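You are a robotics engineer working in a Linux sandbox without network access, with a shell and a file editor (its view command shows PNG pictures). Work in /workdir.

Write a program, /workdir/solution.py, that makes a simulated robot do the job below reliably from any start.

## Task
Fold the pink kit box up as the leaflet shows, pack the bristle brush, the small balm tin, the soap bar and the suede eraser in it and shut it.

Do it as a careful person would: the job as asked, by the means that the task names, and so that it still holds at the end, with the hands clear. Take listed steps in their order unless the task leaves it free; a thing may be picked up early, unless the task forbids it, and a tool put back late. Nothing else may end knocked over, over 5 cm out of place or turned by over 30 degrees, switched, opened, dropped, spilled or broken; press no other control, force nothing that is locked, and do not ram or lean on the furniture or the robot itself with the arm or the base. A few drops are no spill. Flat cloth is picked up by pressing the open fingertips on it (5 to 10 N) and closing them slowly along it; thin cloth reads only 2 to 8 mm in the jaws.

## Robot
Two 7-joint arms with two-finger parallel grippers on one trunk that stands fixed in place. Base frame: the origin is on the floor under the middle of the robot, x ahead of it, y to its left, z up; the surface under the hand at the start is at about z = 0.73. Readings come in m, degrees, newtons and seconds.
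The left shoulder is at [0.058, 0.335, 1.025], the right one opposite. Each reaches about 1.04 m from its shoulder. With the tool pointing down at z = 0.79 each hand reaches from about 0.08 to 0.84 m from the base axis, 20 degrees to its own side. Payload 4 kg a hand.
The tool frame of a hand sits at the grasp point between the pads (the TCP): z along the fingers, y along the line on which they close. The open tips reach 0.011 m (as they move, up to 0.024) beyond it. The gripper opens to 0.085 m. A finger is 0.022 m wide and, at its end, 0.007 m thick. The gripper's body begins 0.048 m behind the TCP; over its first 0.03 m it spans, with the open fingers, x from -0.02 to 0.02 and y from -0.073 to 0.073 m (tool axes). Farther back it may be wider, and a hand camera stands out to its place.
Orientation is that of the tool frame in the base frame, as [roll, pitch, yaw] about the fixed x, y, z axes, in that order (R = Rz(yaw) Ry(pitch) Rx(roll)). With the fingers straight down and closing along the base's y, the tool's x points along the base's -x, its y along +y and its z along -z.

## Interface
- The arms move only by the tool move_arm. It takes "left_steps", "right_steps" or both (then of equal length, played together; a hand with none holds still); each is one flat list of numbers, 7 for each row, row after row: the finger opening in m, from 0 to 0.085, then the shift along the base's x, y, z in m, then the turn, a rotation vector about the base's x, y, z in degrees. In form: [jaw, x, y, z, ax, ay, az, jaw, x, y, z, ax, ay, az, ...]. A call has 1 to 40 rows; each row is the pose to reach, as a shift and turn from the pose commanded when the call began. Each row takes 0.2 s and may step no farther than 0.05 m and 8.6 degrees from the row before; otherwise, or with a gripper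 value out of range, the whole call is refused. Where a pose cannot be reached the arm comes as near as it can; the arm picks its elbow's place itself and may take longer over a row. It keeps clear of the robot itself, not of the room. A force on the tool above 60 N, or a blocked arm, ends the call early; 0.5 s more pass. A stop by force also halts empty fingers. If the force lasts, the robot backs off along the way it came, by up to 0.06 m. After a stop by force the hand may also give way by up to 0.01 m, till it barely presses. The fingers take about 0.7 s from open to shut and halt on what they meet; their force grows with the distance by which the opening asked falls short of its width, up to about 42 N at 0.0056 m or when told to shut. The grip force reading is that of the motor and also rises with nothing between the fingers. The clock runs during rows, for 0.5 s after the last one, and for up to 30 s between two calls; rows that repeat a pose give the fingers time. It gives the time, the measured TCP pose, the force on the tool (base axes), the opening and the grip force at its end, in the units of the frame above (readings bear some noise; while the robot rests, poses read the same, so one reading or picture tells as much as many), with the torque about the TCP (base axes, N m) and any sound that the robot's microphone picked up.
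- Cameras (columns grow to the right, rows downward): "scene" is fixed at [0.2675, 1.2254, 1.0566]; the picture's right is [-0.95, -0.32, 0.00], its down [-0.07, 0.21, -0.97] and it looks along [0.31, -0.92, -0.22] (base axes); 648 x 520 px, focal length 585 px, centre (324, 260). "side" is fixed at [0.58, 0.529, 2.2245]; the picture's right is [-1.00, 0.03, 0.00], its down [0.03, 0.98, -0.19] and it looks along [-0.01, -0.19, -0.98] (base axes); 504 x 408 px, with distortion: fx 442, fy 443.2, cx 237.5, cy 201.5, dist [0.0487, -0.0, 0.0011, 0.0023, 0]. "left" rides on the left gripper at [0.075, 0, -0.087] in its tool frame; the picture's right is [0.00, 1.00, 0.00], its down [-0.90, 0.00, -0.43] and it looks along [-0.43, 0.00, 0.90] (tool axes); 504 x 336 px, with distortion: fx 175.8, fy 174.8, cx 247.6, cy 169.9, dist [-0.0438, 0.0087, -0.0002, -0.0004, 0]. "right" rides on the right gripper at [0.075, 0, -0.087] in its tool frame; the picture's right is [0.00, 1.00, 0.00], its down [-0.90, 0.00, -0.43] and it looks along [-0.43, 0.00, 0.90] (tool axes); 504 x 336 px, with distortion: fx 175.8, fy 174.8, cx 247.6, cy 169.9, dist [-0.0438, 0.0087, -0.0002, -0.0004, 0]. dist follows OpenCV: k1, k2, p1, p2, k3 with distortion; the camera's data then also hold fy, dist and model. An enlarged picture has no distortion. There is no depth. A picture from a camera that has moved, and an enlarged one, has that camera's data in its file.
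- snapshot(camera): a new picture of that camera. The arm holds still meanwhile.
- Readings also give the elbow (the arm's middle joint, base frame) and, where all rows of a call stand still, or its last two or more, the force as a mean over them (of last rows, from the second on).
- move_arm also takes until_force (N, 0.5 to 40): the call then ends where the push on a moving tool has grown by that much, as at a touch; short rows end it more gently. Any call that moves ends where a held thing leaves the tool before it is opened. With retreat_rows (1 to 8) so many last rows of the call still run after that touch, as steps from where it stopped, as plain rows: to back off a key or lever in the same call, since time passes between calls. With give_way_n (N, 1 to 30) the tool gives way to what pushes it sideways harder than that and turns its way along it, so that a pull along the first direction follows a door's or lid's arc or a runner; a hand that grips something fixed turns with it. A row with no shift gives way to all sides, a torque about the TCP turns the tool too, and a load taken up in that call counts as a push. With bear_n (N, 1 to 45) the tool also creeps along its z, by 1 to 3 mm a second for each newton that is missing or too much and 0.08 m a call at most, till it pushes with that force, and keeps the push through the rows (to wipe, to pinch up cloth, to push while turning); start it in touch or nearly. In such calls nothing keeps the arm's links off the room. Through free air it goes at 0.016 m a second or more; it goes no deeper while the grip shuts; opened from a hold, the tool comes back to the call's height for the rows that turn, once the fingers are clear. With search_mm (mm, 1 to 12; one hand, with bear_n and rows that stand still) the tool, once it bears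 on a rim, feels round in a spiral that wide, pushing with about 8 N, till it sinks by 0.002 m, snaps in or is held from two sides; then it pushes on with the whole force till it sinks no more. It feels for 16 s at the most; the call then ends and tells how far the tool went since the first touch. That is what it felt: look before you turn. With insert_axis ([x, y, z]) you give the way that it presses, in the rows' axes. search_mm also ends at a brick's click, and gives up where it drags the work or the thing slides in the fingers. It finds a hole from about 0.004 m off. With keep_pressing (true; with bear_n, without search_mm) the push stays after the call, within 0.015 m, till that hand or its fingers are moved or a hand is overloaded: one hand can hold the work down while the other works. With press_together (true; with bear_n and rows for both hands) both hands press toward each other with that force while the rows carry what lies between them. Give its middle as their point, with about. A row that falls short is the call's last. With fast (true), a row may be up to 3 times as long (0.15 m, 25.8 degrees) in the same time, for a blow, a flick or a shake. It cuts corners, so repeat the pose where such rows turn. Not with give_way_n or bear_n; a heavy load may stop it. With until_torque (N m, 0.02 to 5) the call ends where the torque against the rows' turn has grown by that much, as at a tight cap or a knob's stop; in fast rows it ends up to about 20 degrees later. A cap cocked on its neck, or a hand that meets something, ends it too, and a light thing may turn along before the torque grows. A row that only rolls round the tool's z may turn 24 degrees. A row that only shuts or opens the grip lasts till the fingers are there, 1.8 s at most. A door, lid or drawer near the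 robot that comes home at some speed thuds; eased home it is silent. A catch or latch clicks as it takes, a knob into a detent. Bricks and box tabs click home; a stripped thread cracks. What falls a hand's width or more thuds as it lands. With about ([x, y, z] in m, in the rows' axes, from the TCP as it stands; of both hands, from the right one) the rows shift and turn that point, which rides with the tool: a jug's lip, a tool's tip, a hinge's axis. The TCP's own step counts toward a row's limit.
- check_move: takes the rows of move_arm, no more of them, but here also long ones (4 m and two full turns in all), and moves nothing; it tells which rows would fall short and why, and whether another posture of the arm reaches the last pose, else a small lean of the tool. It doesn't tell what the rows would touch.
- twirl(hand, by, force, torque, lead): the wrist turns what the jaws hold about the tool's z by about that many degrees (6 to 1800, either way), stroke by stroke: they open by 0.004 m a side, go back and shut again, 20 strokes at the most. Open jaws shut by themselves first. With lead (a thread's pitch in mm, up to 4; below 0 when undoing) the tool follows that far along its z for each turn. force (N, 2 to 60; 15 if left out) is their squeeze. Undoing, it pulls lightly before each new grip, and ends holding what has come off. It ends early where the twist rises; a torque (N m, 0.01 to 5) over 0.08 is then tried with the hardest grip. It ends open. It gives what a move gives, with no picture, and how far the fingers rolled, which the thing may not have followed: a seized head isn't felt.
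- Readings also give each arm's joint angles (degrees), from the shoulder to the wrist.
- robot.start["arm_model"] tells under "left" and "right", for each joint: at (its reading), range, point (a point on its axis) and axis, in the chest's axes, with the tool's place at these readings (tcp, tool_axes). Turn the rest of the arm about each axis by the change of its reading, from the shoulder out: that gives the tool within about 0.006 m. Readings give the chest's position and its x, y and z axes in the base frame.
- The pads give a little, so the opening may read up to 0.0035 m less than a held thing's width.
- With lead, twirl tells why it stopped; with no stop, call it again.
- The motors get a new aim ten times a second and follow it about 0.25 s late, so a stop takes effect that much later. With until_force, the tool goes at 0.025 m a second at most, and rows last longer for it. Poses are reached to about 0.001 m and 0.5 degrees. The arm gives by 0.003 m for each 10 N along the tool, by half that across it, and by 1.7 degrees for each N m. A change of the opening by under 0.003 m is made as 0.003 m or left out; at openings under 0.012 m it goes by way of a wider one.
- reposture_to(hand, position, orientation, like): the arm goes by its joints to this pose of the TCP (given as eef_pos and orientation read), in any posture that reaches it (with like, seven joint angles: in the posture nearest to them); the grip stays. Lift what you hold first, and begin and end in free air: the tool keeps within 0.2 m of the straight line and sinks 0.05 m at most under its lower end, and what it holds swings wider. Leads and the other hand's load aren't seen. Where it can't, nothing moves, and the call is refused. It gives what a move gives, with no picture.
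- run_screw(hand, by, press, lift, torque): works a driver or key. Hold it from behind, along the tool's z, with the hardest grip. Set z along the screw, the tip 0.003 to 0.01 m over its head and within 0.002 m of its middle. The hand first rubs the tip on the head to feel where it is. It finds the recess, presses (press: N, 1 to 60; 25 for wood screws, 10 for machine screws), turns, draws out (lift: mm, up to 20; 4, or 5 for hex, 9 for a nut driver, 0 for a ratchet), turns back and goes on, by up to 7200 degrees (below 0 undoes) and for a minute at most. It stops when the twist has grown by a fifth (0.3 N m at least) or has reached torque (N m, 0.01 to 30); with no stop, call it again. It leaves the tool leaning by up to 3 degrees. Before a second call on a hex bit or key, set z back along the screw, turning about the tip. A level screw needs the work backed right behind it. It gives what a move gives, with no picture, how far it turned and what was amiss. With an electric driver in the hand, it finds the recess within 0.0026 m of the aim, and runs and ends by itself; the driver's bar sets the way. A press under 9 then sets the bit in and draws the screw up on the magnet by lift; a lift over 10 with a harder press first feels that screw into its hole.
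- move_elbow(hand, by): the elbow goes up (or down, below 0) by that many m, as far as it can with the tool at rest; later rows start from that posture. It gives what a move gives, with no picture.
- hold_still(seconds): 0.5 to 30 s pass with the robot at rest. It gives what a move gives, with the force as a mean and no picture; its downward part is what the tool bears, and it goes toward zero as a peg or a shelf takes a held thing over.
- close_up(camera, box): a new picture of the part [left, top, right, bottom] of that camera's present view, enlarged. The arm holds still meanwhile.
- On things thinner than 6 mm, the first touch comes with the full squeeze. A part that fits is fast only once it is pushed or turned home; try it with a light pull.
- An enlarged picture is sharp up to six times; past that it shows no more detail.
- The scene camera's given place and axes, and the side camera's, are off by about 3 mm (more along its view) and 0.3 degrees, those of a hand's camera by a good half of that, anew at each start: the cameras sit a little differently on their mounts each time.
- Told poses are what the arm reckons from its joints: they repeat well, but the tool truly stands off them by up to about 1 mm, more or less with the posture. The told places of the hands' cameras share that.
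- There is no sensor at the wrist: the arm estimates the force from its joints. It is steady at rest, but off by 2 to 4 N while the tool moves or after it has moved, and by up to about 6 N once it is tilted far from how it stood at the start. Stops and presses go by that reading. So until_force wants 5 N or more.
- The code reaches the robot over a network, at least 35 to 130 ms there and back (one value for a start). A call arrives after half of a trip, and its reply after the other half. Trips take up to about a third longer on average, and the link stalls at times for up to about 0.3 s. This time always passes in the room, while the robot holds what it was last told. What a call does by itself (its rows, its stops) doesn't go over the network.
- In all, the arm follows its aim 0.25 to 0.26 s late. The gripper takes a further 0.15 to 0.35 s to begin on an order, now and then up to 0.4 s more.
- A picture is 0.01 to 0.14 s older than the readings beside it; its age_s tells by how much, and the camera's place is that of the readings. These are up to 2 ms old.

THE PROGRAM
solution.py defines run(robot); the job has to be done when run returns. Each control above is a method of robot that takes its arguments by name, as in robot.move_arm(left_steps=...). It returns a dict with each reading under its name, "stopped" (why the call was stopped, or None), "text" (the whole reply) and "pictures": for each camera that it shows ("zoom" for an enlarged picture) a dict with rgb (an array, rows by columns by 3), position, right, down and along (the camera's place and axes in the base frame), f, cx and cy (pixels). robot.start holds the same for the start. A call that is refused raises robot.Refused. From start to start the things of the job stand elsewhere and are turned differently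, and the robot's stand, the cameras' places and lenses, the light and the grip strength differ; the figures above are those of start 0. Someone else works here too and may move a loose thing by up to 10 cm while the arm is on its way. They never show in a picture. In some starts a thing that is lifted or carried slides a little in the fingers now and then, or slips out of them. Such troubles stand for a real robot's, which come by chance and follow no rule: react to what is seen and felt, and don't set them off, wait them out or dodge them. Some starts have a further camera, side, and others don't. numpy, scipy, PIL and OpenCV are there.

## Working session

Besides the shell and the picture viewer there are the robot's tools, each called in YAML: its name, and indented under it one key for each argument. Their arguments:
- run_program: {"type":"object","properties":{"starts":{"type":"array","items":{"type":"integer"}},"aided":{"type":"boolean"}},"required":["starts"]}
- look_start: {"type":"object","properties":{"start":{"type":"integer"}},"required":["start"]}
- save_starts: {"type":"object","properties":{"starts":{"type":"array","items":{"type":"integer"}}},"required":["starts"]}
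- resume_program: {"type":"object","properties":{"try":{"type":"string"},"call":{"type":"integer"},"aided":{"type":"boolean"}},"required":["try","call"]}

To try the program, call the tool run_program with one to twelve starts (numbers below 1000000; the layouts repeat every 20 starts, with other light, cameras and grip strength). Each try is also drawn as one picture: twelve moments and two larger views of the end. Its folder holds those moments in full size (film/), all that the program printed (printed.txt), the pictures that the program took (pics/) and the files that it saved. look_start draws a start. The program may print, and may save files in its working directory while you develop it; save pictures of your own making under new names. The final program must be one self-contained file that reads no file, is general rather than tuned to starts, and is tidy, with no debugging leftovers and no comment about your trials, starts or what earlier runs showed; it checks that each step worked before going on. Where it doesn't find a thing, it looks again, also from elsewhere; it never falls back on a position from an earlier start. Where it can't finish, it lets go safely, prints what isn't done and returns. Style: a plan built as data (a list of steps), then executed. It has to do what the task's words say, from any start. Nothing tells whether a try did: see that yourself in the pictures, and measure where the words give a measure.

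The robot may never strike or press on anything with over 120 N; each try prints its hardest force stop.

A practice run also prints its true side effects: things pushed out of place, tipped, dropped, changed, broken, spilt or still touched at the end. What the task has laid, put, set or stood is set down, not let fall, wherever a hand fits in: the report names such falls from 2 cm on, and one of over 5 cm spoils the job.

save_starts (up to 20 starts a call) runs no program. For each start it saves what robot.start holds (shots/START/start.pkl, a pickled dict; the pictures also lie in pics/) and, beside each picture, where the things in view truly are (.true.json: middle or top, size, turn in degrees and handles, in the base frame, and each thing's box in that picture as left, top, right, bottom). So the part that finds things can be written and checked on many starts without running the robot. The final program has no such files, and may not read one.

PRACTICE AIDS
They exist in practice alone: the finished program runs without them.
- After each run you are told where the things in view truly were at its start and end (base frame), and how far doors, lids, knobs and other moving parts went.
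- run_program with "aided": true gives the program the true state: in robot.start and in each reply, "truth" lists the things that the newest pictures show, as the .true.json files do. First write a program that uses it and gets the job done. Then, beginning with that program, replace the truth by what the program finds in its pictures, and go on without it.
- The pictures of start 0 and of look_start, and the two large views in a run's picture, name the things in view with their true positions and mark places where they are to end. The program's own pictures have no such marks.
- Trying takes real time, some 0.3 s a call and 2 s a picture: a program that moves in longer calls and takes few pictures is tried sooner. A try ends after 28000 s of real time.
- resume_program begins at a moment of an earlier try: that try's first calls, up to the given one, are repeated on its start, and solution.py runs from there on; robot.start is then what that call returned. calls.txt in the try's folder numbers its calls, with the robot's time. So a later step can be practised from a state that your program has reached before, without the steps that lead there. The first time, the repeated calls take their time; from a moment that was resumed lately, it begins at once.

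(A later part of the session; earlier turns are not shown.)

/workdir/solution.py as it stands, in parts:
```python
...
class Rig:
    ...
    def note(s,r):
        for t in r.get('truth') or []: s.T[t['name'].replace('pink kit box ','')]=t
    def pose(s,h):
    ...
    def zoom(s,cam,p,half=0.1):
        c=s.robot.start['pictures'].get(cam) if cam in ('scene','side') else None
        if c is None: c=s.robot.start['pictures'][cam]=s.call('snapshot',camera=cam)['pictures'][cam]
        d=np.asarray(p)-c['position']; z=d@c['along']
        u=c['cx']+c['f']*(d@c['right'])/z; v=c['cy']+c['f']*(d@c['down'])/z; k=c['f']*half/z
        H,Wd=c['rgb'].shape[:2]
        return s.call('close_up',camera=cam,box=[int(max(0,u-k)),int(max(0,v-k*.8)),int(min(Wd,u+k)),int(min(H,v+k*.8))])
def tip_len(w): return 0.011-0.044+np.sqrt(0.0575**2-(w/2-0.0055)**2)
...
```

View /workdir/v/rect.png

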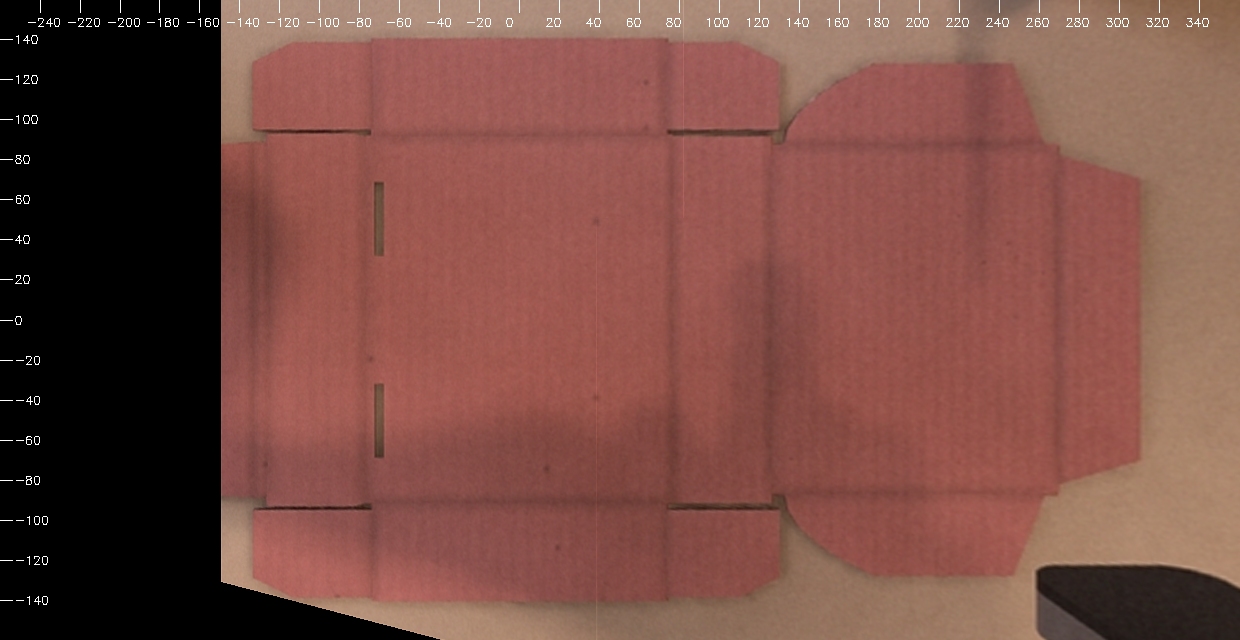

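```bash
cd /workdir; mkdir -p src; cat > src/a_rig.py <<'E'
import numpy as np
import cv2
from scipy.spatial.transform import Rotation as Rot

HANDS = ("left", "right")
SIGN = {"left": 1, "right": -1}
OTHER = {"left": "right", "right": "left"}
DOWN = np.diag([1.0, -1.0, -1.0])


class Failed(Exception):
    """A step could not be carried out."""


def vec(*values):
    return np.array(values, float)


def sin(degrees):
    return np.sin(np.radians(degrees))


def cos(degrees):
    return np.cos(np.radians(degrees))


def turn(axis, degrees):
    return Rot.from_rotvec(np.asarray(axis, float) * degrees, degrees=True).as_matrix()


def tool_axes(heading, lean):
    """Tool pointing down, its camera toward `heading`, its body leaning by (toward x, toward y) degrees."""
    return turn((-lean[1], lean[0], 0), 1) @ turn((0, 0, 1), heading) @ DOWN


def tip_reach(jaw):
    """How far the fingertips reach beyond the TCP at this opening."""
    return np.sqrt(0.0575 ** 2 - (jaw / 2 - 0.0055) ** 2) - 0.033


def pose(point, heading, lean=(0, 0), jaw=0.0, spot=(0, 0, 0)):
    """The pose [x, y, z, heading, lean x, lean y, jaw] that brings a spot of the fingertips to a point."""
    tcp = point - tool_axes(heading, lean) @ (np.asarray(spot, float) + (0, 0, tip_reach(jaw)))
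    return np.r_[tcp, heading, lean, jaw]


class Arms:
    """Moves the hands through absolute poses and keeps track of what was last commanded."""

    def __init__(self, robot):
        self.robot, self.state = robot, robot.start
        self.aim = {}
        for hand in HANDS:
            self.aim[hand] = self.measured(hand, -30.0 * SIGN[hand])

    def call(self, name, **arguments):
        reply = getattr(self.robot, name)(**arguments)
        if "left_eef_pos" in reply:
            self.state = reply
        return reply

    def measured(self, hand, near=None):
        near = self.aim[hand][3] if near is None else near
        axes = Rot.from_euler("xyz", self.state[hand + "_orientation"], degrees=True).as_matrix()
        up = -axes[:, 2]
        lean = up[:2] / max(np.hypot(*up[:2]), 1e-9) * np.degrees(np.arctan2(np.hypot(*up[:2]), up[2]))
        ahead = turn((lean[1], -lean[0], 0), 1) @ axes[:, 0]
        heading = near + (np.degrees(np.arctan2(ahead[1], ahead[0])) - near + 180) % 360 - 180
        return np.r_[self.state[hand + "_eef_pos"], heading, lean, np.clip(self.width(hand), 0, 0.085)]

    def width(self, hand):
        return self.state[hand + "_gripper_width"]

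    def force(self, hand):
        return np.array(self.state[hand + "_contact_force"])

    def move(self, paths, step=0.04, **options):
        """Run {hand: [pose, ...]} in rows of at most `step` m. Returns why it was stopped, or None."""
        rows = {hand: [] for hand in paths}
        last = {hand: self.aim[hand] for hand in paths}
        for k in range(max(map(len, paths.values()))):
            goal = {hand: path[min(k, len(path) - 1)] for hand, path in paths.items()}
            gaps = [goal[hand] - last[hand] for hand in paths]
            count = max(max(np.linalg.norm(d[:3]) / step, (abs(d[3]) + np.hypot(*d[4:6])) / 8.2) for d in gaps)
            count = max(1, int(np.ceil(count - 1e-6)))
            for hand in paths:
                rows[hand] += list(np.linspace(last[hand], goal[hand], count + 1)[1:])
            last = goal
        for first in range(0, len(next(iter(rows.values()))), 40):
            part = {hand: poses[first:first + 40] for hand, poses in rows.items()}
            steps = {hand + "_steps": self.steps(hand, poses) for hand, poses in part.items()}
            stopped = self.call("move_arm", **steps, **options)["stopped"]
            for hand, poses in part.items():
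                self.aim[hand] = np.r_[self.measured(hand, poses[-1][3])[:6], poses[-1][6]] if stopped else poses[-1]
            if stopped:
                return stopped
        return None

    def steps(self, hand, poses):
        start = self.aim[hand]
        back = tool_axes(start[3], start[4:6]).T
        numbers = []
        for q in poses:
            spin = Rot.from_matrix(tool_axes(q[3], q[4:6]) @ back).as_rotvec(degrees=True)
            numbers += [float(np.clip(q[6], 0, 0.085)), *(q[:3] - start[:3]).tolist(), *spin.tolist()]
        return numbers
E
cat > src/dev.py <<'E'

# ---------------------------------------------------------------- development helpers
import time, pickle
np.set_printoptions(precision=1, suppress=True, linewidth=200)
SHORT={'left side':'sL','right side':'sR','left front ear':'feL','right front ear':'feR','left back ear':'beL','right back ear':'beR','front wall':'fw','wall top':'top','inner wall':'in','back wall':'bw','lid':'lid','left lid wing':'wL','right lid wing':'wR','lid flap':'flap'}
TRUTH={}
_call=Arms.call
NCALL=[0]
def note(r):
    if r.get('truth'): TRUTH['fresh']=set()
    for t in r.get('truth') or []:
        n=t['name'].replace('pink kit box ',''); n=SHORT.get(n,n); TRUTH[n]=t; TRUTH['fresh'].add(n)
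def call(self,name,**a):
    r=_call(self,name,**a); note(r)
    if name not in('check_move',): NCALL[0]+=1
    if r.get('stopped') and 'as much as was asked' not in r['stopped']: print('   STOP',NCALL[0],r['stopped'][:200])
    for l in r['text'].split('\n'):
        if any(w in l for w in ('sound','heard','short','click','thud')): print('   NOTE',NCALL[0],l[:200])
    return r
Arms.call=call
def show(job,tag,hand=None):
    b=TRUTH['pink kit box']; a=job.arms
    o=f"[{NCALL[0]}] {tag}: "+' '.join(f"{k}{'' if k in TRUTH['fresh'] else '?'}={TRUTH[k]['now']:.0f}" for k in SHORT.values() if k in TRUTH and abs(TRUTH[k]['now'])>1.4)
    o+=f" box {b['centre'][0]*1000:.0f},{b['centre'][1]*1000:.0f},{b['yaw']+90:.0f}"+(f" tilt {b['tilt']}" if b['tilt'] else '')
    for h in ([hand] if hand in HANDS else HANDS if hand else []):
        o+=f" | {h[0]} err{(a.measured(h)-a.aim[h])[:3]*1000} F{a.force(h)}"
    print(o)
_cams={}
def zoom(job,cam,p,half=0.12):
    a=job.arms
    if cam not in _cams or cam in HANDS: _cams[cam]=(cam not in HANDS and a.robot.start['pictures'].get(cam)) or a.call('snapshot',camera=cam)['pictures'][cam]
    c=_cams[cam]; d=job.box.point(*p)-c['position']; z=d@c['along']
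    u=c['cx']+c['f']*(d@c['right'])/z; v=c['cy']+c['f']*(d@c['down'])/z; k=c['f']*half/z
    H,W=c['rgb'].shape[:2]
    return a.call('close_up',camera=cam,box=[int(max(0,u-k)),int(max(0,v-k*.8)),int(min(W,u+k)),int(min(H,v+k*.8))])
def true_box(job):
    b=TRUTH['pink kit box']; job.box.place=vec(b['centre'][0],b['centre'][1],b['yaw']+90)
    if 'sL' in TRUTH['fresh'] and 'sR' in TRUTH['fresh'] and 'fw' in TRUTH['fresh'] and 'bw' in TRUTH['fresh']:
        job.box.place[:2]=np.mean([b['centre'][:2]]+[TRUTH[k]['pivot'][:2] for k in('sL','sR','fw','bw')],axis=0)
    for k in SHORT.values():
        if k in TRUTH: job.box.angle[k]=TRUTH[k]['now']
E
cat > src/b_job.py <<'E'

TABLE = 0.73
HALF_X, HALF_Y, WALL = 0.0765, 0.0915, 0.0495


class Box:
    def __init__(self):
        self.place = vec(0, 0, 0)
        self.angle = {}

    def point(self, x, y, z):
        return vec(*self.place[:2], TABLE) + turn((0, 0, 1), self.place[2]) @ vec(x, y, z)

    def pose(self, point, heading, lean=(0, 0), jaw=0.0, spot=(0, 0, 0)):
        yaw = self.place[2]
        return pose(self.point(*point), heading + yaw, turn((0, 0, 1), yaw)[:2, :2] @ lean, jaw, spot)


def raised(q, by):
    return q + vec(0, 0, by, 0, 0, 0, 0)


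def at_height(q, z):
    return np.r_[q[:2], TABLE + z, q[3:]]


NARROW = (-0.011, 0, 0)


class Job:
    def __init__(self, robot):
        self.arms, self.box = Arms(robot), Box()

    def go(self, hand, path, **options):
        return self.arms.move({hand: path}, **options)

    def travel(self, goals, height=0.12):
        paths = {}
        for hand, goal in goals.items():
            now = self.arms.aim[hand]
            paths[hand] = [at_height(now, max(height, now[2] - TABLE)), at_height(goal, max(height, goal[2] - TABLE)), goal]
        self.arms.move(paths)

    def holder(self, hand, x, y, lean=None, heading=None):
        s = SIGN[hand]
        lean = (0, 20 * s) if lean is None else lean
        return self.box.pose((x, y, 0.003 + 0.011 * sin(np.hypot(*lean))), 90 * s if heading is None else heading, lean)

    def raise_side(self, hand):
        s, box, other = SIGN[hand], self.box, OTHER[hand]
        tip = lambda out, z: box.pose((0, s * (HALF_Y + out), z), 90 * s, (0, 1.5 * s), spot=NARROW)
        hold = self.holder(other, 0, -0.03 * s)
        self.travel({hand: tip(0.058, 0.02), other: raised(hold, 0.01)})
        self.go(other, [raised(hold, -0.009)], step=0.006)
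        true_box(self); show(self, 'held', 'both')
        r = 0.0405
        self.go(hand, [tip(0.058, 0.005), tip(0.058, 0), tip(0.058, 0)])
        self.go(hand, [tip(r, 0)], step=0.004); show(self, 'edge', hand)
        self.go(hand, [tip(r * cos(a), r * sin(a)) for a in (10, 20, 28, 36, 44)] + [tip(0.058, 0.03)]); show(self, 'flip', hand)
        self.go(hand, [tip(0.058, 0.005), tip(0.058, 0), tip(0.058, 0)])
        self.go(hand, [tip(0.043, 0)], step=0.004)
        arc = [tip(r * cos(a), h * sin(a)) for a, r, h in ((12, .043, .041), (24, .044, .041), (36, .046, .041), (50, .048, .041), (65, .05, .041))]
        over = [tip(0.042 * cos(a) + 0.0015 * sin(a), 0.0015 + 0.042 * sin(a) - 0.0015 * cos(a)) for a in (80, 95, 110, 122, 132, 137, 137)]
        self.go(hand, arc + over); show(self, 'over', hand)
        self.go(hand, over[-3::-1] + [tip(0.035, 0.04)]); show(self, 'rest', hand)

    def fold_ear(self, hand, end, depth):
        s, box = SIGN[hand], self.box
        def tip(a, r=0.046):
            side = np.interp(a, (0, 60, 120), (76, 80, 76))
            out = HALF_Y + 0.03 * cos(side)
            return box.pose((end * (0.0735 + r * cos(a) + 0.011 * sin(a)), s * (out - r * sin(a) + 0.014 * cos(a)), 0.022), 90 * s)
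        self.travel({hand: tip(-20)}, 0.09)
        path = [tip(a) for a in np.arange(0, depth + 1, 15)]
        self.go(hand, path); show(self, 'ear', hand)
        self.go(hand, path[-2:3:-1] + [raised(path[3], 0.05)]); show(self, 'rest')
E
cat > e1.py <<'E'
def run(robot):
    note(robot.start)
    job=Job(robot); true_box(job)
    for h in ('right','left'):
        job.raise_side(h)
        job.fold_ear(h,-1,135)
        job.fold_ear(h,1,165)
        zoom(job,'scene',(0,0,0.03),0.2)
E
cat > mk.sh <<'E'
cat src/a_rig.py src/b_job.py src/dev.py e1.py > solution.py; python3 -m py_compile solution.py
E
sh mk.sh
```

```text
(no output)
```

run_program:
  starts: [19]
  aided: true

```text
start 19: the program ran to its end; ended at 67 s after 32 calls; force stops 0; side effects: ck box is still touched; picture: runs/016_start19/film.png
truly, at the start (base frame, m): pink kit box middle [0.435, 0.155, 0.731], turned -90.0 degrees; bristle brush middle [0.505, -0.16, 0.749], turned -90.0 degrees; pink kit box inside top [0.437, 0.155, 0.733], turned -90.0 degrees; small balm tin middle [0.43, -0.095, 0.748], turned -90.0 degrees; soap bar middle [0.425, -0.188, 0.748], turned -86.0 degrees; suede eraser middle [0.352, -0.13, 0.747], turned -95.0 degrees; goods board middle [0.43, -0.14, 0.734], turned -90.0 degrees; pink kit box front wall middle [0.334, 0.155, 0.731], turned to -0.0 degrees (shut 90.0, open 0.0); pink kit box back wall middle [0.537, 0.155, 0.731], turned to -0.0 degrees (shut 90.0, open 0.0); pink kit box right side middle [0.435, 0.039, 0.731], turned to 0.0 degrees (shut 90.0, open 0.0); pink kit box left side middle [0.435, 0.271, 0.731], turned to 0.0 degrees (shut 90.0, open 0.0); pink kit box wall top middle [0.306, 0.155, 0.731], turned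 to -0.0 degrees (shut 90.0, open 0.0); pink kit box right back ear middle [0.536, 0.039, 0.731], turned to 0.0 degrees (shut 90.0, open 0.0); pink kit box right front ear middle [0.333, 0.039, 0.731], turned to -0.0 degrees (shut 90.0, open 0.0); pink kit box inner wall middle [0.279, 0.155, 0.731], turned to 0.0 degrees (shut 90.0, open 0.0); pink kit box left front ear middle [0.333, 0.271, 0.731], turned to -0.0 degrees (shut 90.0, open 0.0)
truly, at the end (base frame, m): pink kit box middle [0.437, 0.154, 0.731], turned -90.0 degrees; bristle brush middle [0.505, -0.16, 0.749], turned -90.0 degrees; pink kit box inside top [0.439, 0.155, 0.733], turned -90.0 degrees; small balm tin middle [0.43, -0.095, 0.748], turned -90.0 degrees; soap bar middle [0.425, -0.188, 0.748], turned -86.0 degrees; suede eraser middle [0.352, -0.13, 0.747], turned -95.0 degrees; pink kit box right side middle [0.437, 0.038, 0.732], turned to 0.4 degrees (shut 90.0, open 0.0); pink kit box left back ear middle [0.538, 0.271, 0.732], turned to 0.0 degrees (shut 90.0, open 0.0); pink kit box front wall middle [0.336, 0.154, 0.732], turned to 0.0 degrees (shut 90.0, open 0.0); pink kit box back wall middle [0.538, 0.155, 0.731], turned to 0.0 degrees (shut 90.0, open 0.0); pink kit box right back ear middle [0.538, 0.039, 0.732], turned to 0.0 degrees (shut 90.0, open 0.0); pink kit box right front ear middle [0.335, 0.038, 0.732], turned to 0.0 degrees (shut 90.0, open 0.0); pink kit box left lid wing middle [0.637, 0.261, 0.732], turned to 0.0 degrees (shut 90.0, open 0.0); pink kit box wall top middle [0.308, 0.154, 0.732], turned to -0.0 degrees (shut 90.0, open 0.0); pink kit box lid middle [0.634, 0.155, 0.732], turned to -0.0 degrees (shut 90.0, open 0.0); pink kit box left side middle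 [0.437, 0.271, 0.732], turned to 0.4 degrees (shut 90.0, open 0.0)
truly, parts that move: pink kit box front wall turns from 90 (shut) to 0 (open) degrees: -0 at the start, -0 to -0 on the way, 0 at the end; pink kit box back wall turns from 90 (shut) to 0 (open) degrees: -0 at the start, -0 to -0 on the way, 0 at the end; pink kit box right side turns from 90 (shut) to 0 (open) degrees: 0 at the start, 0 to 0.4 on the way, 0.4 at the end; pink kit box left side turns from 90 (shut) to 0 (open) degrees: 0 at the start, 0 to 0.4 on the way, 0.4 at the end; pink kit box wall top turns from 90 (shut) to 0 (open) degrees: -0 at the start, -0 to -0 on the way, -0 at the end; pink kit box right back ear turns from 90 (shut) to 0 (open) degrees: 0 at the start, 0 to 0 on the way, 0 at the end; pink kit box right front ear turns from 90 (shut) to 0 (open) degrees: -0 at the start, -0 to -0 on the way, 0 at the end; pink kit box inner wall turns from 90 (shut) to 0 (open) degrees: 0 at the start, 0 to 0 on the way, -0 at the end
[2] held:  box 435,155,0 | l err[0.2 0.7 8.3] F[-0.6  2.6 21.2] | r err[-0.2 -0.4  0.2] F[-0.3 -0.5  0. ]
[4] edge:  box 435,155,0 | r err[-0.3 -7.7  0.3] F[ -1.6 -10.4   5. ]
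[5] flip:  box 436,156,0 | r err[-0.6  0.   0.2] F[-1.2  0.5 -0.3]
[8] over:  box 436,156,0 | r err[-0.8 -0.7  0. ] F[-1.  -0.2  0. ]
[9] rest:  box 436,156,0 | r err[-0.9 -0.3  0.2] F[-0.7  1.3  0.5]
[11] ear:  box 436,156,0 | r err[-0.6 -0.5 -0.2] F[ 0.3  1.1 -0.4]
[12] rest:  box 436,156,0
[14] ear:  box 436,156,0 | r err[-0.2 -0.4 -0.2] F[-0.6 -0.6 -2.3]
[15] rest:  box 436,156,0
[18] held:  box 436,156,0 | l err[-0.5  0.1  0.2] F[ 1.1 -0.2  2.3] | r err[0.5 0.4 8.4] F[-3.  -3.7 11.3]
[20] edge:  box 437,154,0 | l err[0.3 5.7 0.7] F[-0.8  8.6  2.2]
[21] flip:  box 437,154,0 | l err[-0.6 -0.6 -0.1] F[2.1 0.1 1.7]
[24] over:  box 437,154,0 | l err[-0.2 -0.2  0.7] F[ 0.7  3.  -0.3]
[25] rest:  box 437,154,0 | l err[-0.3 -0.7 -0.1] F[ 0.9 -0.7  1.4]
[27] ear:  box 437,154,0 | l err[-0.4  0.1 -0.3] F[-0.1  0.2  1.3]
[28] rest:  box 437,154,0
[30] ear:  box 437,154,0 | l err[-0.2 -0.6  0.6] F[-0.3 -1.   0.1]
[31] rest:  box 437,154,0
```

```bash
cd /workdir; ls; echo; cat src/a_rig.py; echo ------; cat src/b_job.py; echo ------; cat src/dev.py; echo -----; cat e1.py; cat mk.sh
```

```text
__pycache__
e1.py
lib0.py
mk.sh
mont.py
pics
rect.py
rect2.py
runs
shots
solution.py
src
start0
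v

import numpy as np
import cv2
from scipy.spatial.transform import Rotation as Rot

HANDS = ("left", "right")
SIGN = {"left": 1, "right": -1}
OTHER = {"left": "right", "right": "left"}
DOWN = np.diag([1.0, -1.0, -1.0])


class Failed(Exception):
    """A step could not be carried out."""


def vec(*values):
    return np.array(values, float)


def sin(degrees):
    return np.sin(np.radians(degrees))


def cos(degrees):
    return np.cos(np.radians(degrees))


def turn(axis, degrees):
    return Rot.from_rotvec(np.asarray(axis, float) * degrees, degrees=True).as_matrix()


def tool_axes(heading, lean):
    """Tool pointing down, its camera toward `heading`, its body leaning by (toward x, toward y) degrees."""
    return turn((-lean[1], lean[0], 0), 1) @ turn((0, 0, 1), heading) @ DOWN


def tip_reach(jaw):
    """How far the fingertips reach beyond the TCP at this opening."""
    return np.sqrt(0.0575 ** 2 - (jaw / 2 - 0.0055) ** 2) - 0.033


def pose(point, heading, lean=(0, 0), jaw=0.0, spot=(0, 0, 0)):
    """The pose [x, y, z, heading, lean x, lean y, jaw] that brings a spot of the fingertips to a point."""
    tcp = point - tool_axes(heading, lean) @ (np.asarray(spot, float) + (0, 0, tip_reach(jaw)))
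    return np.r_[tcp, heading, lean, jaw]


class Arms:
    """Moves the hands through absolute poses and keeps track of what was last commanded."""

    def __init__(self, robot):
        self.robot, self.state = robot, robot.start
        self.aim = {}
        for hand in HANDS:
            self.aim[hand] = self.measured(hand, -30.0 * SIGN[hand])

    def call(self, name, **arguments):
        reply = getattr(self.robot, name)(**arguments)
        if "left_eef_pos" in reply:
            self.state = reply
        return reply

    def measured(self, hand, near=None):
        near = self.aim[hand][3] if near is None else near
        axes = Rot.from_euler("xyz", self.state[hand + "_orientation"], degrees=True).as_matrix()
        up = -axes[:, 2]
        lean = up[:2] / max(np.hypot(*up[:2]), 1e-9) * np.degrees(np.arctan2(np.hypot(*up[:2]), up[2]))
        ahead = turn((lean[1], -lean[0], 0), 1) @ axes[:, 0]
        heading = near + (np.degrees(np.arctan2(ahead[1], ahead[0])) - near + 180) % 360 - 180
        return np.r_[self.state[hand + "_eef_pos"], heading, lean, np.clip(self.width(hand), 0, 0.085)]

    def width(self, hand):
        return self.state[hand + "_gripper_width"]

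    def force(self, hand):
        return np.array(self.state[hand + "_contact_force"])

    def move(self, paths, step=0.04, **options):
        """Run {hand: [pose, ...]} in rows of at most `step` m. Returns why it was stopped, or None."""
        rows = {hand: [] for hand in paths}
        last = {hand: self.aim[hand] for hand in paths}
        for k in range(max(map(len, paths.values()))):
            goal = {hand: path[min(k, len(path) - 1)] for hand, path in paths.items()}
            gaps = [goal[hand] - last[hand] for hand in paths]
            count = max(max(np.linalg.norm(d[:3]) / step, (abs(d[3]) + np.hypot(*d[4:6])) / 8.2) for d in gaps)
            count = max(1, int(np.ceil(count - 1e-6)))
            for hand in paths:
                rows[hand] += list(np.linspace(last[hand], goal[hand], count + 1)[1:])
            last = goal
        for first in range(0, len(next(iter(rows.values()))), 40):
            part = {hand: poses[first:first + 40] for hand, poses in rows.items()}
            steps = {hand + "_steps": self.steps(hand, poses) for hand, poses in part.items()}
            stopped = self.call("move_arm", **steps, **options)["stopped"]
            for hand, poses in part.items():
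                self.aim[hand] = np.r_[self.measured(hand, poses[-1][3])[:6], poses[-1][6]] if stopped else poses[-1]
            if stopped:
                return stopped
        return None

    def steps(self, hand, poses):
        start = self.aim[hand]
        back = tool_axes(start[3], start[4:6]).T
        numbers = []
        for q in poses:
            spin = Rot.from_matrix(tool_axes(q[3], q[4:6]) @ back).as_rotvec(degrees=True)
            numbers += [float(np.clip(q[6], 0, 0.085)), *(q[:3] - start[:3]).tolist(), *spin.tolist()]
        return numbers
------

TABLE = 0.73
HALF_X, HALF_Y, WALL = 0.0765, 0.0915, 0.0495


class Box:
    def __init__(self):
        self.place = vec(0, 0, 0)
        self.angle = {}

    def point(self, x, y, z):
        return vec(*self.place[:2], TABLE) + turn((0, 0, 1), self.place[2]) @ vec(x, y, z)

    def pose(self, point, heading, lean=(0, 0), jaw=0.0, spot=(0, 0, 0)):
        yaw = self.place[2]
        return pose(self.point(*point), heading + yaw, turn((0, 0, 1), yaw)[:2, :2] @ lean, jaw, spot)


def raised(q, by):
    return q + vec(0, 0, by, 0, 0, 0, 0)


def at_height(q, z):
    return np.r_[q[:2], TABLE + z, q[3:]]


NARROW = (-0.011, 0, 0)


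class Job:
    def __init__(self, robot):
        self.arms, self.box = Arms(robot), Box()

    def go(self, hand, path, **options):
        return self.arms.move({hand: path}, **options)

    def travel(self, goals, height=0.12):
        paths = {}
        for hand, goal in goals.items():
            now = self.arms.aim[hand]
            paths[hand] = [at_height(now, max(height, now[2] - TABLE)), at_height(goal, max(height, goal[2] - TABLE)), goal]
        self.arms.move(paths)

    def holder(self, hand, x, y, lean=None, heading=None):
        s = SIGN[hand]
        lean = (0, 20 * s) if lean is None else lean
        return self.box.pose((x, y, 0.003 + 0.011 * sin(np.hypot(*lean))), 90 * s if heading is None else heading, lean)

    def raise_side(self, hand):
        s, box, other = SIGN[hand], self.box, OTHER[hand]
        tip = lambda out, z: box.pose((0, s * (HALF_Y + out), z), 90 * s, (0, 1.5 * s), spot=NARROW)
        hold = self.holder(other, 0, -0.03 * s)
        self.travel({hand: tip(0.058, 0.02), other: raised(hold, 0.01)})
        self.go(other, [raised(hold, -0.009)], step=0.006)
        true_box(self); show(self, 'held', 'both')
        r = 0.0405
        self.go(hand, [tip(0.058, 0.005), tip(0.058, 0), tip(0.058, 0)])
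        self.go(hand, [tip(r, 0)], step=0.004); show(self, 'edge', hand)
        self.go(hand, [tip(r * cos(a), r * sin(a)) for a in (10, 20, 28, 36, 44)] + [tip(0.058, 0.03)]); show(self, 'flip', hand)
        self.go(hand, [tip(0.058, 0.005), tip(0.058, 0), tip(0.058, 0)])
        self.go(hand, [tip(0.043, 0)], step=0.004)
        arc = [tip(r * cos(a), h * sin(a)) for a, r, h in ((12, .043, .041), (24, .044, .041), (36, .046, .041), (50, .048, .041), (65, .05, .041))]
        over = [tip(0.042 * cos(a) + 0.0015 * sin(a), 0.0015 + 0.042 * sin(a) - 0.0015 * cos(a)) for a in (80, 95, 110, 122, 132, 137, 137)]
        self.go(hand, arc + over); show(self, 'over', hand)
        self.go(hand, over[-3::-1] + [tip(0.035, 0.04)]); show(self, 'rest', hand)

    def fold_ear(self, hand, end, depth):
        s, box = SIGN[hand], self.box
        def tip(a, r=0.046):
            side = np.interp(a, (0, 60, 120), (76, 80, 76))
            out = HALF_Y + 0.03 * cos(side)
            return box.pose((end * (0.0735 + r * cos(a) + 0.011 * sin(a)), s * (out - r * sin(a) + 0.014 * cos(a)), 0.022), 90 * s)
        self.travel({hand: tip(-20)}, 0.09)
        path = [tip(a) for a in np.arange(0, depth + 1, 15)]
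        self.go(hand, path); show(self, 'ear', hand)
        self.go(hand, path[-2:3:-1] + [raised(path[3], 0.05)]); show(self, 'rest')
------

# ---------------------------------------------------------------- development helpers
import time, pickle
np.set_printoptions(precision=1, suppress=True, linewidth=200)
SHORT={'left side':'sL','right side':'sR','left front ear':'feL','right front ear':'feR','left back ear':'beL','right back ear':'beR','front wall':'fw','wall top':'top','inner wall':'in','back wall':'bw','lid':'lid','left lid wing':'wL','right lid wing':'wR','lid flap':'flap'}
TRUTH={}
_call=Arms.call
NCALL=[0]
def note(r):
    if r.get('truth'): TRUTH['fresh']=set()
    for t in r.get('truth') or []:
        n=t['name'].replace('pink kit box ',''); n=SHORT.get(n,n); TRUTH[n]=t; TRUTH['fresh'].add(n)
def call(self,name,**a):
    r=_call(self,name,**a); note(r)
    if name not in('check_move',): NCALL[0]+=1
    if r.get('stopped') and 'as much as was asked' not in r['stopped']: print('   STOP',NCALL[0],r['stopped'][:200])
    for l in r['text'].split('\n'):
        if any(w in l for w in ('sound','heard','short','click','thud')): print('   NOTE',NCALL[0],l[:200])
    return r
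Arms.call=call
def show(job,tag,hand=None):
    b=TRUTH['pink kit box']; a=job.arms
    o=f"[{NCALL[0]}] {tag}: "+' '.join(f"{k}{'' if k in TRUTH['fresh'] else '?'}={TRUTH[k]['now']:.0f}" for k in SHORT.values() if k in TRUTH and abs(TRUTH[k]['now'])>1.4)
    o+=f" box {b['centre'][0]*1000:.0f},{b['centre'][1]*1000:.0f},{b['yaw']+90:.0f}"+(f" tilt {b['tilt']}" if b['tilt'] else '')
    for h in ([hand] if hand in HANDS else HANDS if hand else []):
        o+=f" | {h[0]} err{(a.measured(h)-a.aim[h])[:3]*1000} F{a.force(h)}"
    print(o)
_cams={}
def zoom(job,cam,p,half=0.12):
    a=job.arms
    if cam not in _cams or cam in HANDS: _cams[cam]=(cam not in HANDS and a.robot.start['pictures'].get(cam)) or a.call('snapshot',camera=cam)['pictures'][cam]
    c=_cams[cam]; d=job.box.point(*p)-c['position']; z=d@c['along']
    u=c['cx']+c['f']*(d@c['right'])/z; v=c['cy']+c['f']*(d@c['down'])/z; k=c['f']*half/z
    H,W=c['rgb'].shape[:2]
    return a.call('close_up',camera=cam,box=[int(max(0,u-k)),int(max(0,v-k*.8)),int(min(W,u+k)),int(min(H,v+k*.8))])
def true_box(job):
    b=TRUTH['pink kit box']; job.box.place=vec(b['centre'][0],b['centre'][1],b['yaw']+90)
    if 'sL' in TRUTH['fresh'] and 'sR' in TRUTH['fresh'] and 'fw' in TRUTH['fresh'] and 'bw' in TRUTH['fresh']:
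        job.box.place[:2]=np.mean([b['centre'][:2]]+[TRUTH[k]['pivot'][:2] for k in('sL','sR','fw','bw')],axis=0)
    for k in SHORT.values():
        if k in TRUTH: job.box.angle[k]=TRUTH[k]['now']
-----
def run(robot):
    note(robot.start)
    job=Job(robot); true_box(job)
    for h in ('right','left'):
        job.raise_side(h)
        job.fold_ear(h,-1,135)
        job.fold_ear(h,1,165)
        zoom(job,'scene',(0,0,0.03),0.2)
cat src/a_rig.py src/b_job.py src/dev.py e1.py > solution.py; python3 -m py_compile solution.py
```

```bash
cd /workdir; ls runs; ls start0/pics; ls v | head -50; cat runs/016*/printed.txt | tail -40
```

```text
002_start17
003_start19
004_start19
005_start19
006_start19
007_start19
008_start19
009_start19
010_start19
011_start19
012_start19
013_start19
014_start19
015_start17
016_start19
000_left.json
000_left.png
000_right.json
000_right.png
000_scene.json
000_scene.png
000_side.json
000_side.png
a.png
all_left.png
all_right.png
all_scene.png
all_side.png
b.png
rect.png
rect_raw.png
[2] held:  box 435,155,0 | l err[0.2 0.7 8.3] F[-0.6  2.6 21.2] | r err[-0.2 -0.4  0.2] F[-0.3 -0.5  0. ]
[4] edge:  box 435,155,0 | r err[-0.3 -7.7  0.3] F[ -1.6 -10.4   5. ]
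[5] flip:  box 436,156,0 | r err[-0.6  0.   0.2] F[-1.2  0.5 -0.3]
[8] over:  box 436,156,0 | r err[-0.8 -0.7  0. ] F[-1.  -0.2  0. ]
[9] rest:  box 436,156,0 | r err[-0.9 -0.3  0.2] F[-0.7  1.3  0.5]
[11] ear:  box 436,156,0 | r err[-0.6 -0.5 -0.2] F[ 0.3  1.1 -0.4]
[12] rest:  box 436,156,0
[14] ear:  box 436,156,0 | r err[-0.2 -0.4 -0.2] F[-0.6 -0.6 -2.3]
[15] rest:  box 436,156,0
[18] held:  box 436,156,0 | l err[-0.5  0.1  0.2] F[ 1.1 -0.2  2.3] | r err[0.5 0.4 8.4] F[-3.  -3.7 11.3]
[20] edge:  box 437,154,0 | l err[0.3 5.7 0.7] F[-0.8  8.6  2.2]
[21] flip:  box 437,154,0 | l err[-0.6 -0.6 -0.1] F[2.1 0.1 1.7]
[24] over:  box 437,154,0 | l err[-0.2 -0.2  0.7] F[ 0.7  3.  -0.3]
[25] rest:  box 437,154,0 | l err[-0.3 -0.7 -0.1] F[ 0.9 -0.7  1.4]
[27] ear:  box 437,154,0 | l err[-0.4  0.1 -0.3] F[-0.1  0.2  1.3]
[28] rest:  box 437,154,0
[30] ear:  box 437,154,0 | l err[-0.2 -0.6  0.6] F[-0.3 -1.   0.1]
[31] rest:  box 437,154,0
```

View /workdir/start0/pics/000_scene.png

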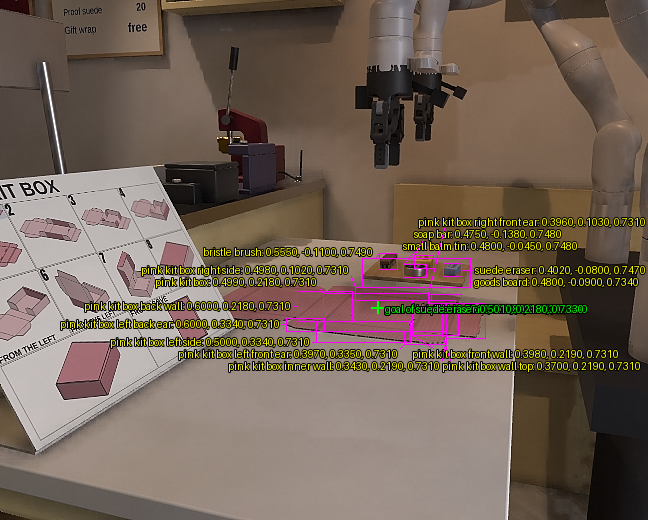

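View /workdir/start0/pics/000_side.png

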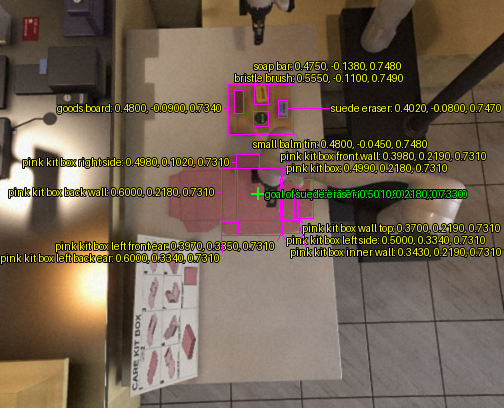

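```bash
cd /workdir; python3 - <<'E'
import json,glob
for s in range(20):
    f=glob.glob(f'shots/{s}/pics/*side.true.json') or glob.glob(f'shots/{s}/**/*side*.true.json',recursive=True)
    t=json.load(open(f[0]))
    t=t if isinstance(t,list) else t.get('things',t)
    b=[x for x in t if x['name']=='pink kit box'][0]; g=[x for x in t if x['name']=='goods board'][0]
    print(s,b['centre'],b['yaw']+90,g['centre'],g.get('yaw'))
E
cat > src/b_job.py <<'E'

TABLE = 0.73
HALF_X, HALF_Y, WALL = 0.0765, 0.0915, 0.0495


class Box:
    def __init__(self):
        self.place = vec(0, 0, 0)
        self.angle = {}

    def point(self, x, y, z):
        return vec(*self.place[:2], TABLE) + turn((0, 0, 1), self.place[2]) @ vec(x, y, z)

    def pose(self, point, heading, lean=(0, 0), jaw=0.0, spot=(0, 0, 0)):
        yaw = self.place[2]
        return pose(self.point(*point), heading + yaw, turn((0, 0, 1), yaw)[:2, :2] @ lean, jaw, spot)


def raised(q, by):
    return q + vec(0, 0, by, 0, 0, 0, 0)


def at_height(q, z):
    return np.r_[q[:2], TABLE + z, q[3:]]


def toward(degrees):
    return vec(cos(degrees), sin(degrees))


class Job:
    def __init__(self, robot):
        self.arms, self.box = Arms(robot), Box()

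    def go(self, hand, path, **options):
        return self.arms.move({hand: path}, **options)

    def travel(self, goals, height=0.12):
        paths = {}
        for hand, goal in goals.items():
            now = self.arms.aim[hand]
            paths[hand] = [at_height(now, max(height, now[2] - TABLE)), at_height(goal, max(height, goal[2] - TABLE)), goal]
        self.arms.move(paths)

    def holder(self, x, y, heading, lean):
        return self.box.pose((x, y, 0.003 + 0.011 * sin(np.hypot(*lean))), heading, lean)

    def bear(self, hand, q, force):
        self.go(hand, [q, q, q], bear_n=force, keep_pressing=True)
        self.arms.aim[hand] = np.r_[self.arms.measured(hand)[:6], q[6]]

    def flip(self, hand, hinge, out, length, heading, hold, depth, force=17):
        box, other, arms = self.box, OTHER[hand], self.arms
        u = toward(out)
        spot = (-0.011 * cos(heading - out), 0, 0)
        shift = vec(0, 0)
        tip = lambda r, z: box.pose((*(hinge + (r + shift[0]) * u), z + shift[1]), heading, 1.5 * u, spot=spot)
        ahead = turn((0, 0, 1), box.place[2])[:2, :2] @ u
        self.travel({hand: tip(length + 0.008, 0.02), other: raised(hold, 0.01)})
        self.bear(other, hold, 30)
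        show(self, 'held', 'both')
        self.go(hand, [tip(length + 0.008, 0.005), tip(length + 0.008, -0.002), tip(length + 0.008, -0.002)])
        show(self, 'down', hand)
        shift[1] = arms.measured(hand)[2] - tip(length, 0)[2]
        free = arms.force(hand)[:2] @ ahead
        r = length - 0.006
        self.go(hand, [tip(length + 0.008, 0), tip(r, 0)], step=0.005)
        for _ in range(3):
            lag = (arms.measured(hand) - arms.aim[hand])[:2] @ ahead
            push = arms.force(hand)[:2] @ ahead
            show(self, f'edge r={r*1000:.1f} lag={lag*1000:.1f} push={push:.1f}', hand)
            if push > force - 2: break
            r -= min(0.008, (force - push) / 1400)
            self.go(hand, [tip(r, 0)], step=0.004)
        lag = (arms.measured(hand) - arms.aim[hand])[:2] @ ahead
        shift[0] = r + lag - length
        r = length - lag
        print('   shift', shift * 1000, 'r', r * 1000)
        self.go(hand, [tip(r * cos(a), r * sin(a)) for a in (10, 20, 28, 36, 44)] + [tip(length + 0.008, 0.03)]); show(self, 'flip', hand)
        self.go(hand, [tip(length + 0.008, 0.005), tip(length + 0.008, 0), tip(length + 0.008, 0), tip(length, 0), tip(r + 0.002, 0)])
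        h = length - 0.0085
        arc = [tip((length - lag * k) * cos(a), h * sin(a)) for a, k in ((12, .75), (24, .65), (36, .4), (50, .15), (65, 0))]
        over = [tip(h * cos(a) + 0.0015 * sin(a), 0.0015 + h * sin(a) - 0.0015 * cos(a)) for a in [*np.arange(80, depth - 4, 14), depth, depth]]
        self.go(hand, arc + over); show(self, 'over', hand)
        self.go(hand, over[-3::-1] + [tip(0.035, 0.04)]); show(self, 'rest', hand)

    def raise_side(self, hand):
        s = SIGN[hand]
        self.flip(hand, vec(0, s * HALF_Y), 90 * s, WALL, 90 * s, self.holder(0, -0.03 * s, -90 * s, (0, -25 * s)), 137)
E
cat > e1.py <<'E'
def run(robot):
    note(robot.start)
    job=Job(robot); true_box(job)
    for h in ('right','left'):
        job.raise_side(h); true_box(job)
E
sh mk.sh
```

```text
0 [0.499, 0.218, 0.731] 0.0 [0.48, -0.09, 0.734] -90.0
1 [0.435, 0.155, 0.731] 0.0 [0.43, -0.14, 0.734] -90.0
2 [0.504, 0.211, 0.731] -4.0 [0.48, -0.09, 0.734] -90.0
Traceback (most recent call last):
  File "<stdin>", line 6, in <module>
IndexError: list index out of range
```

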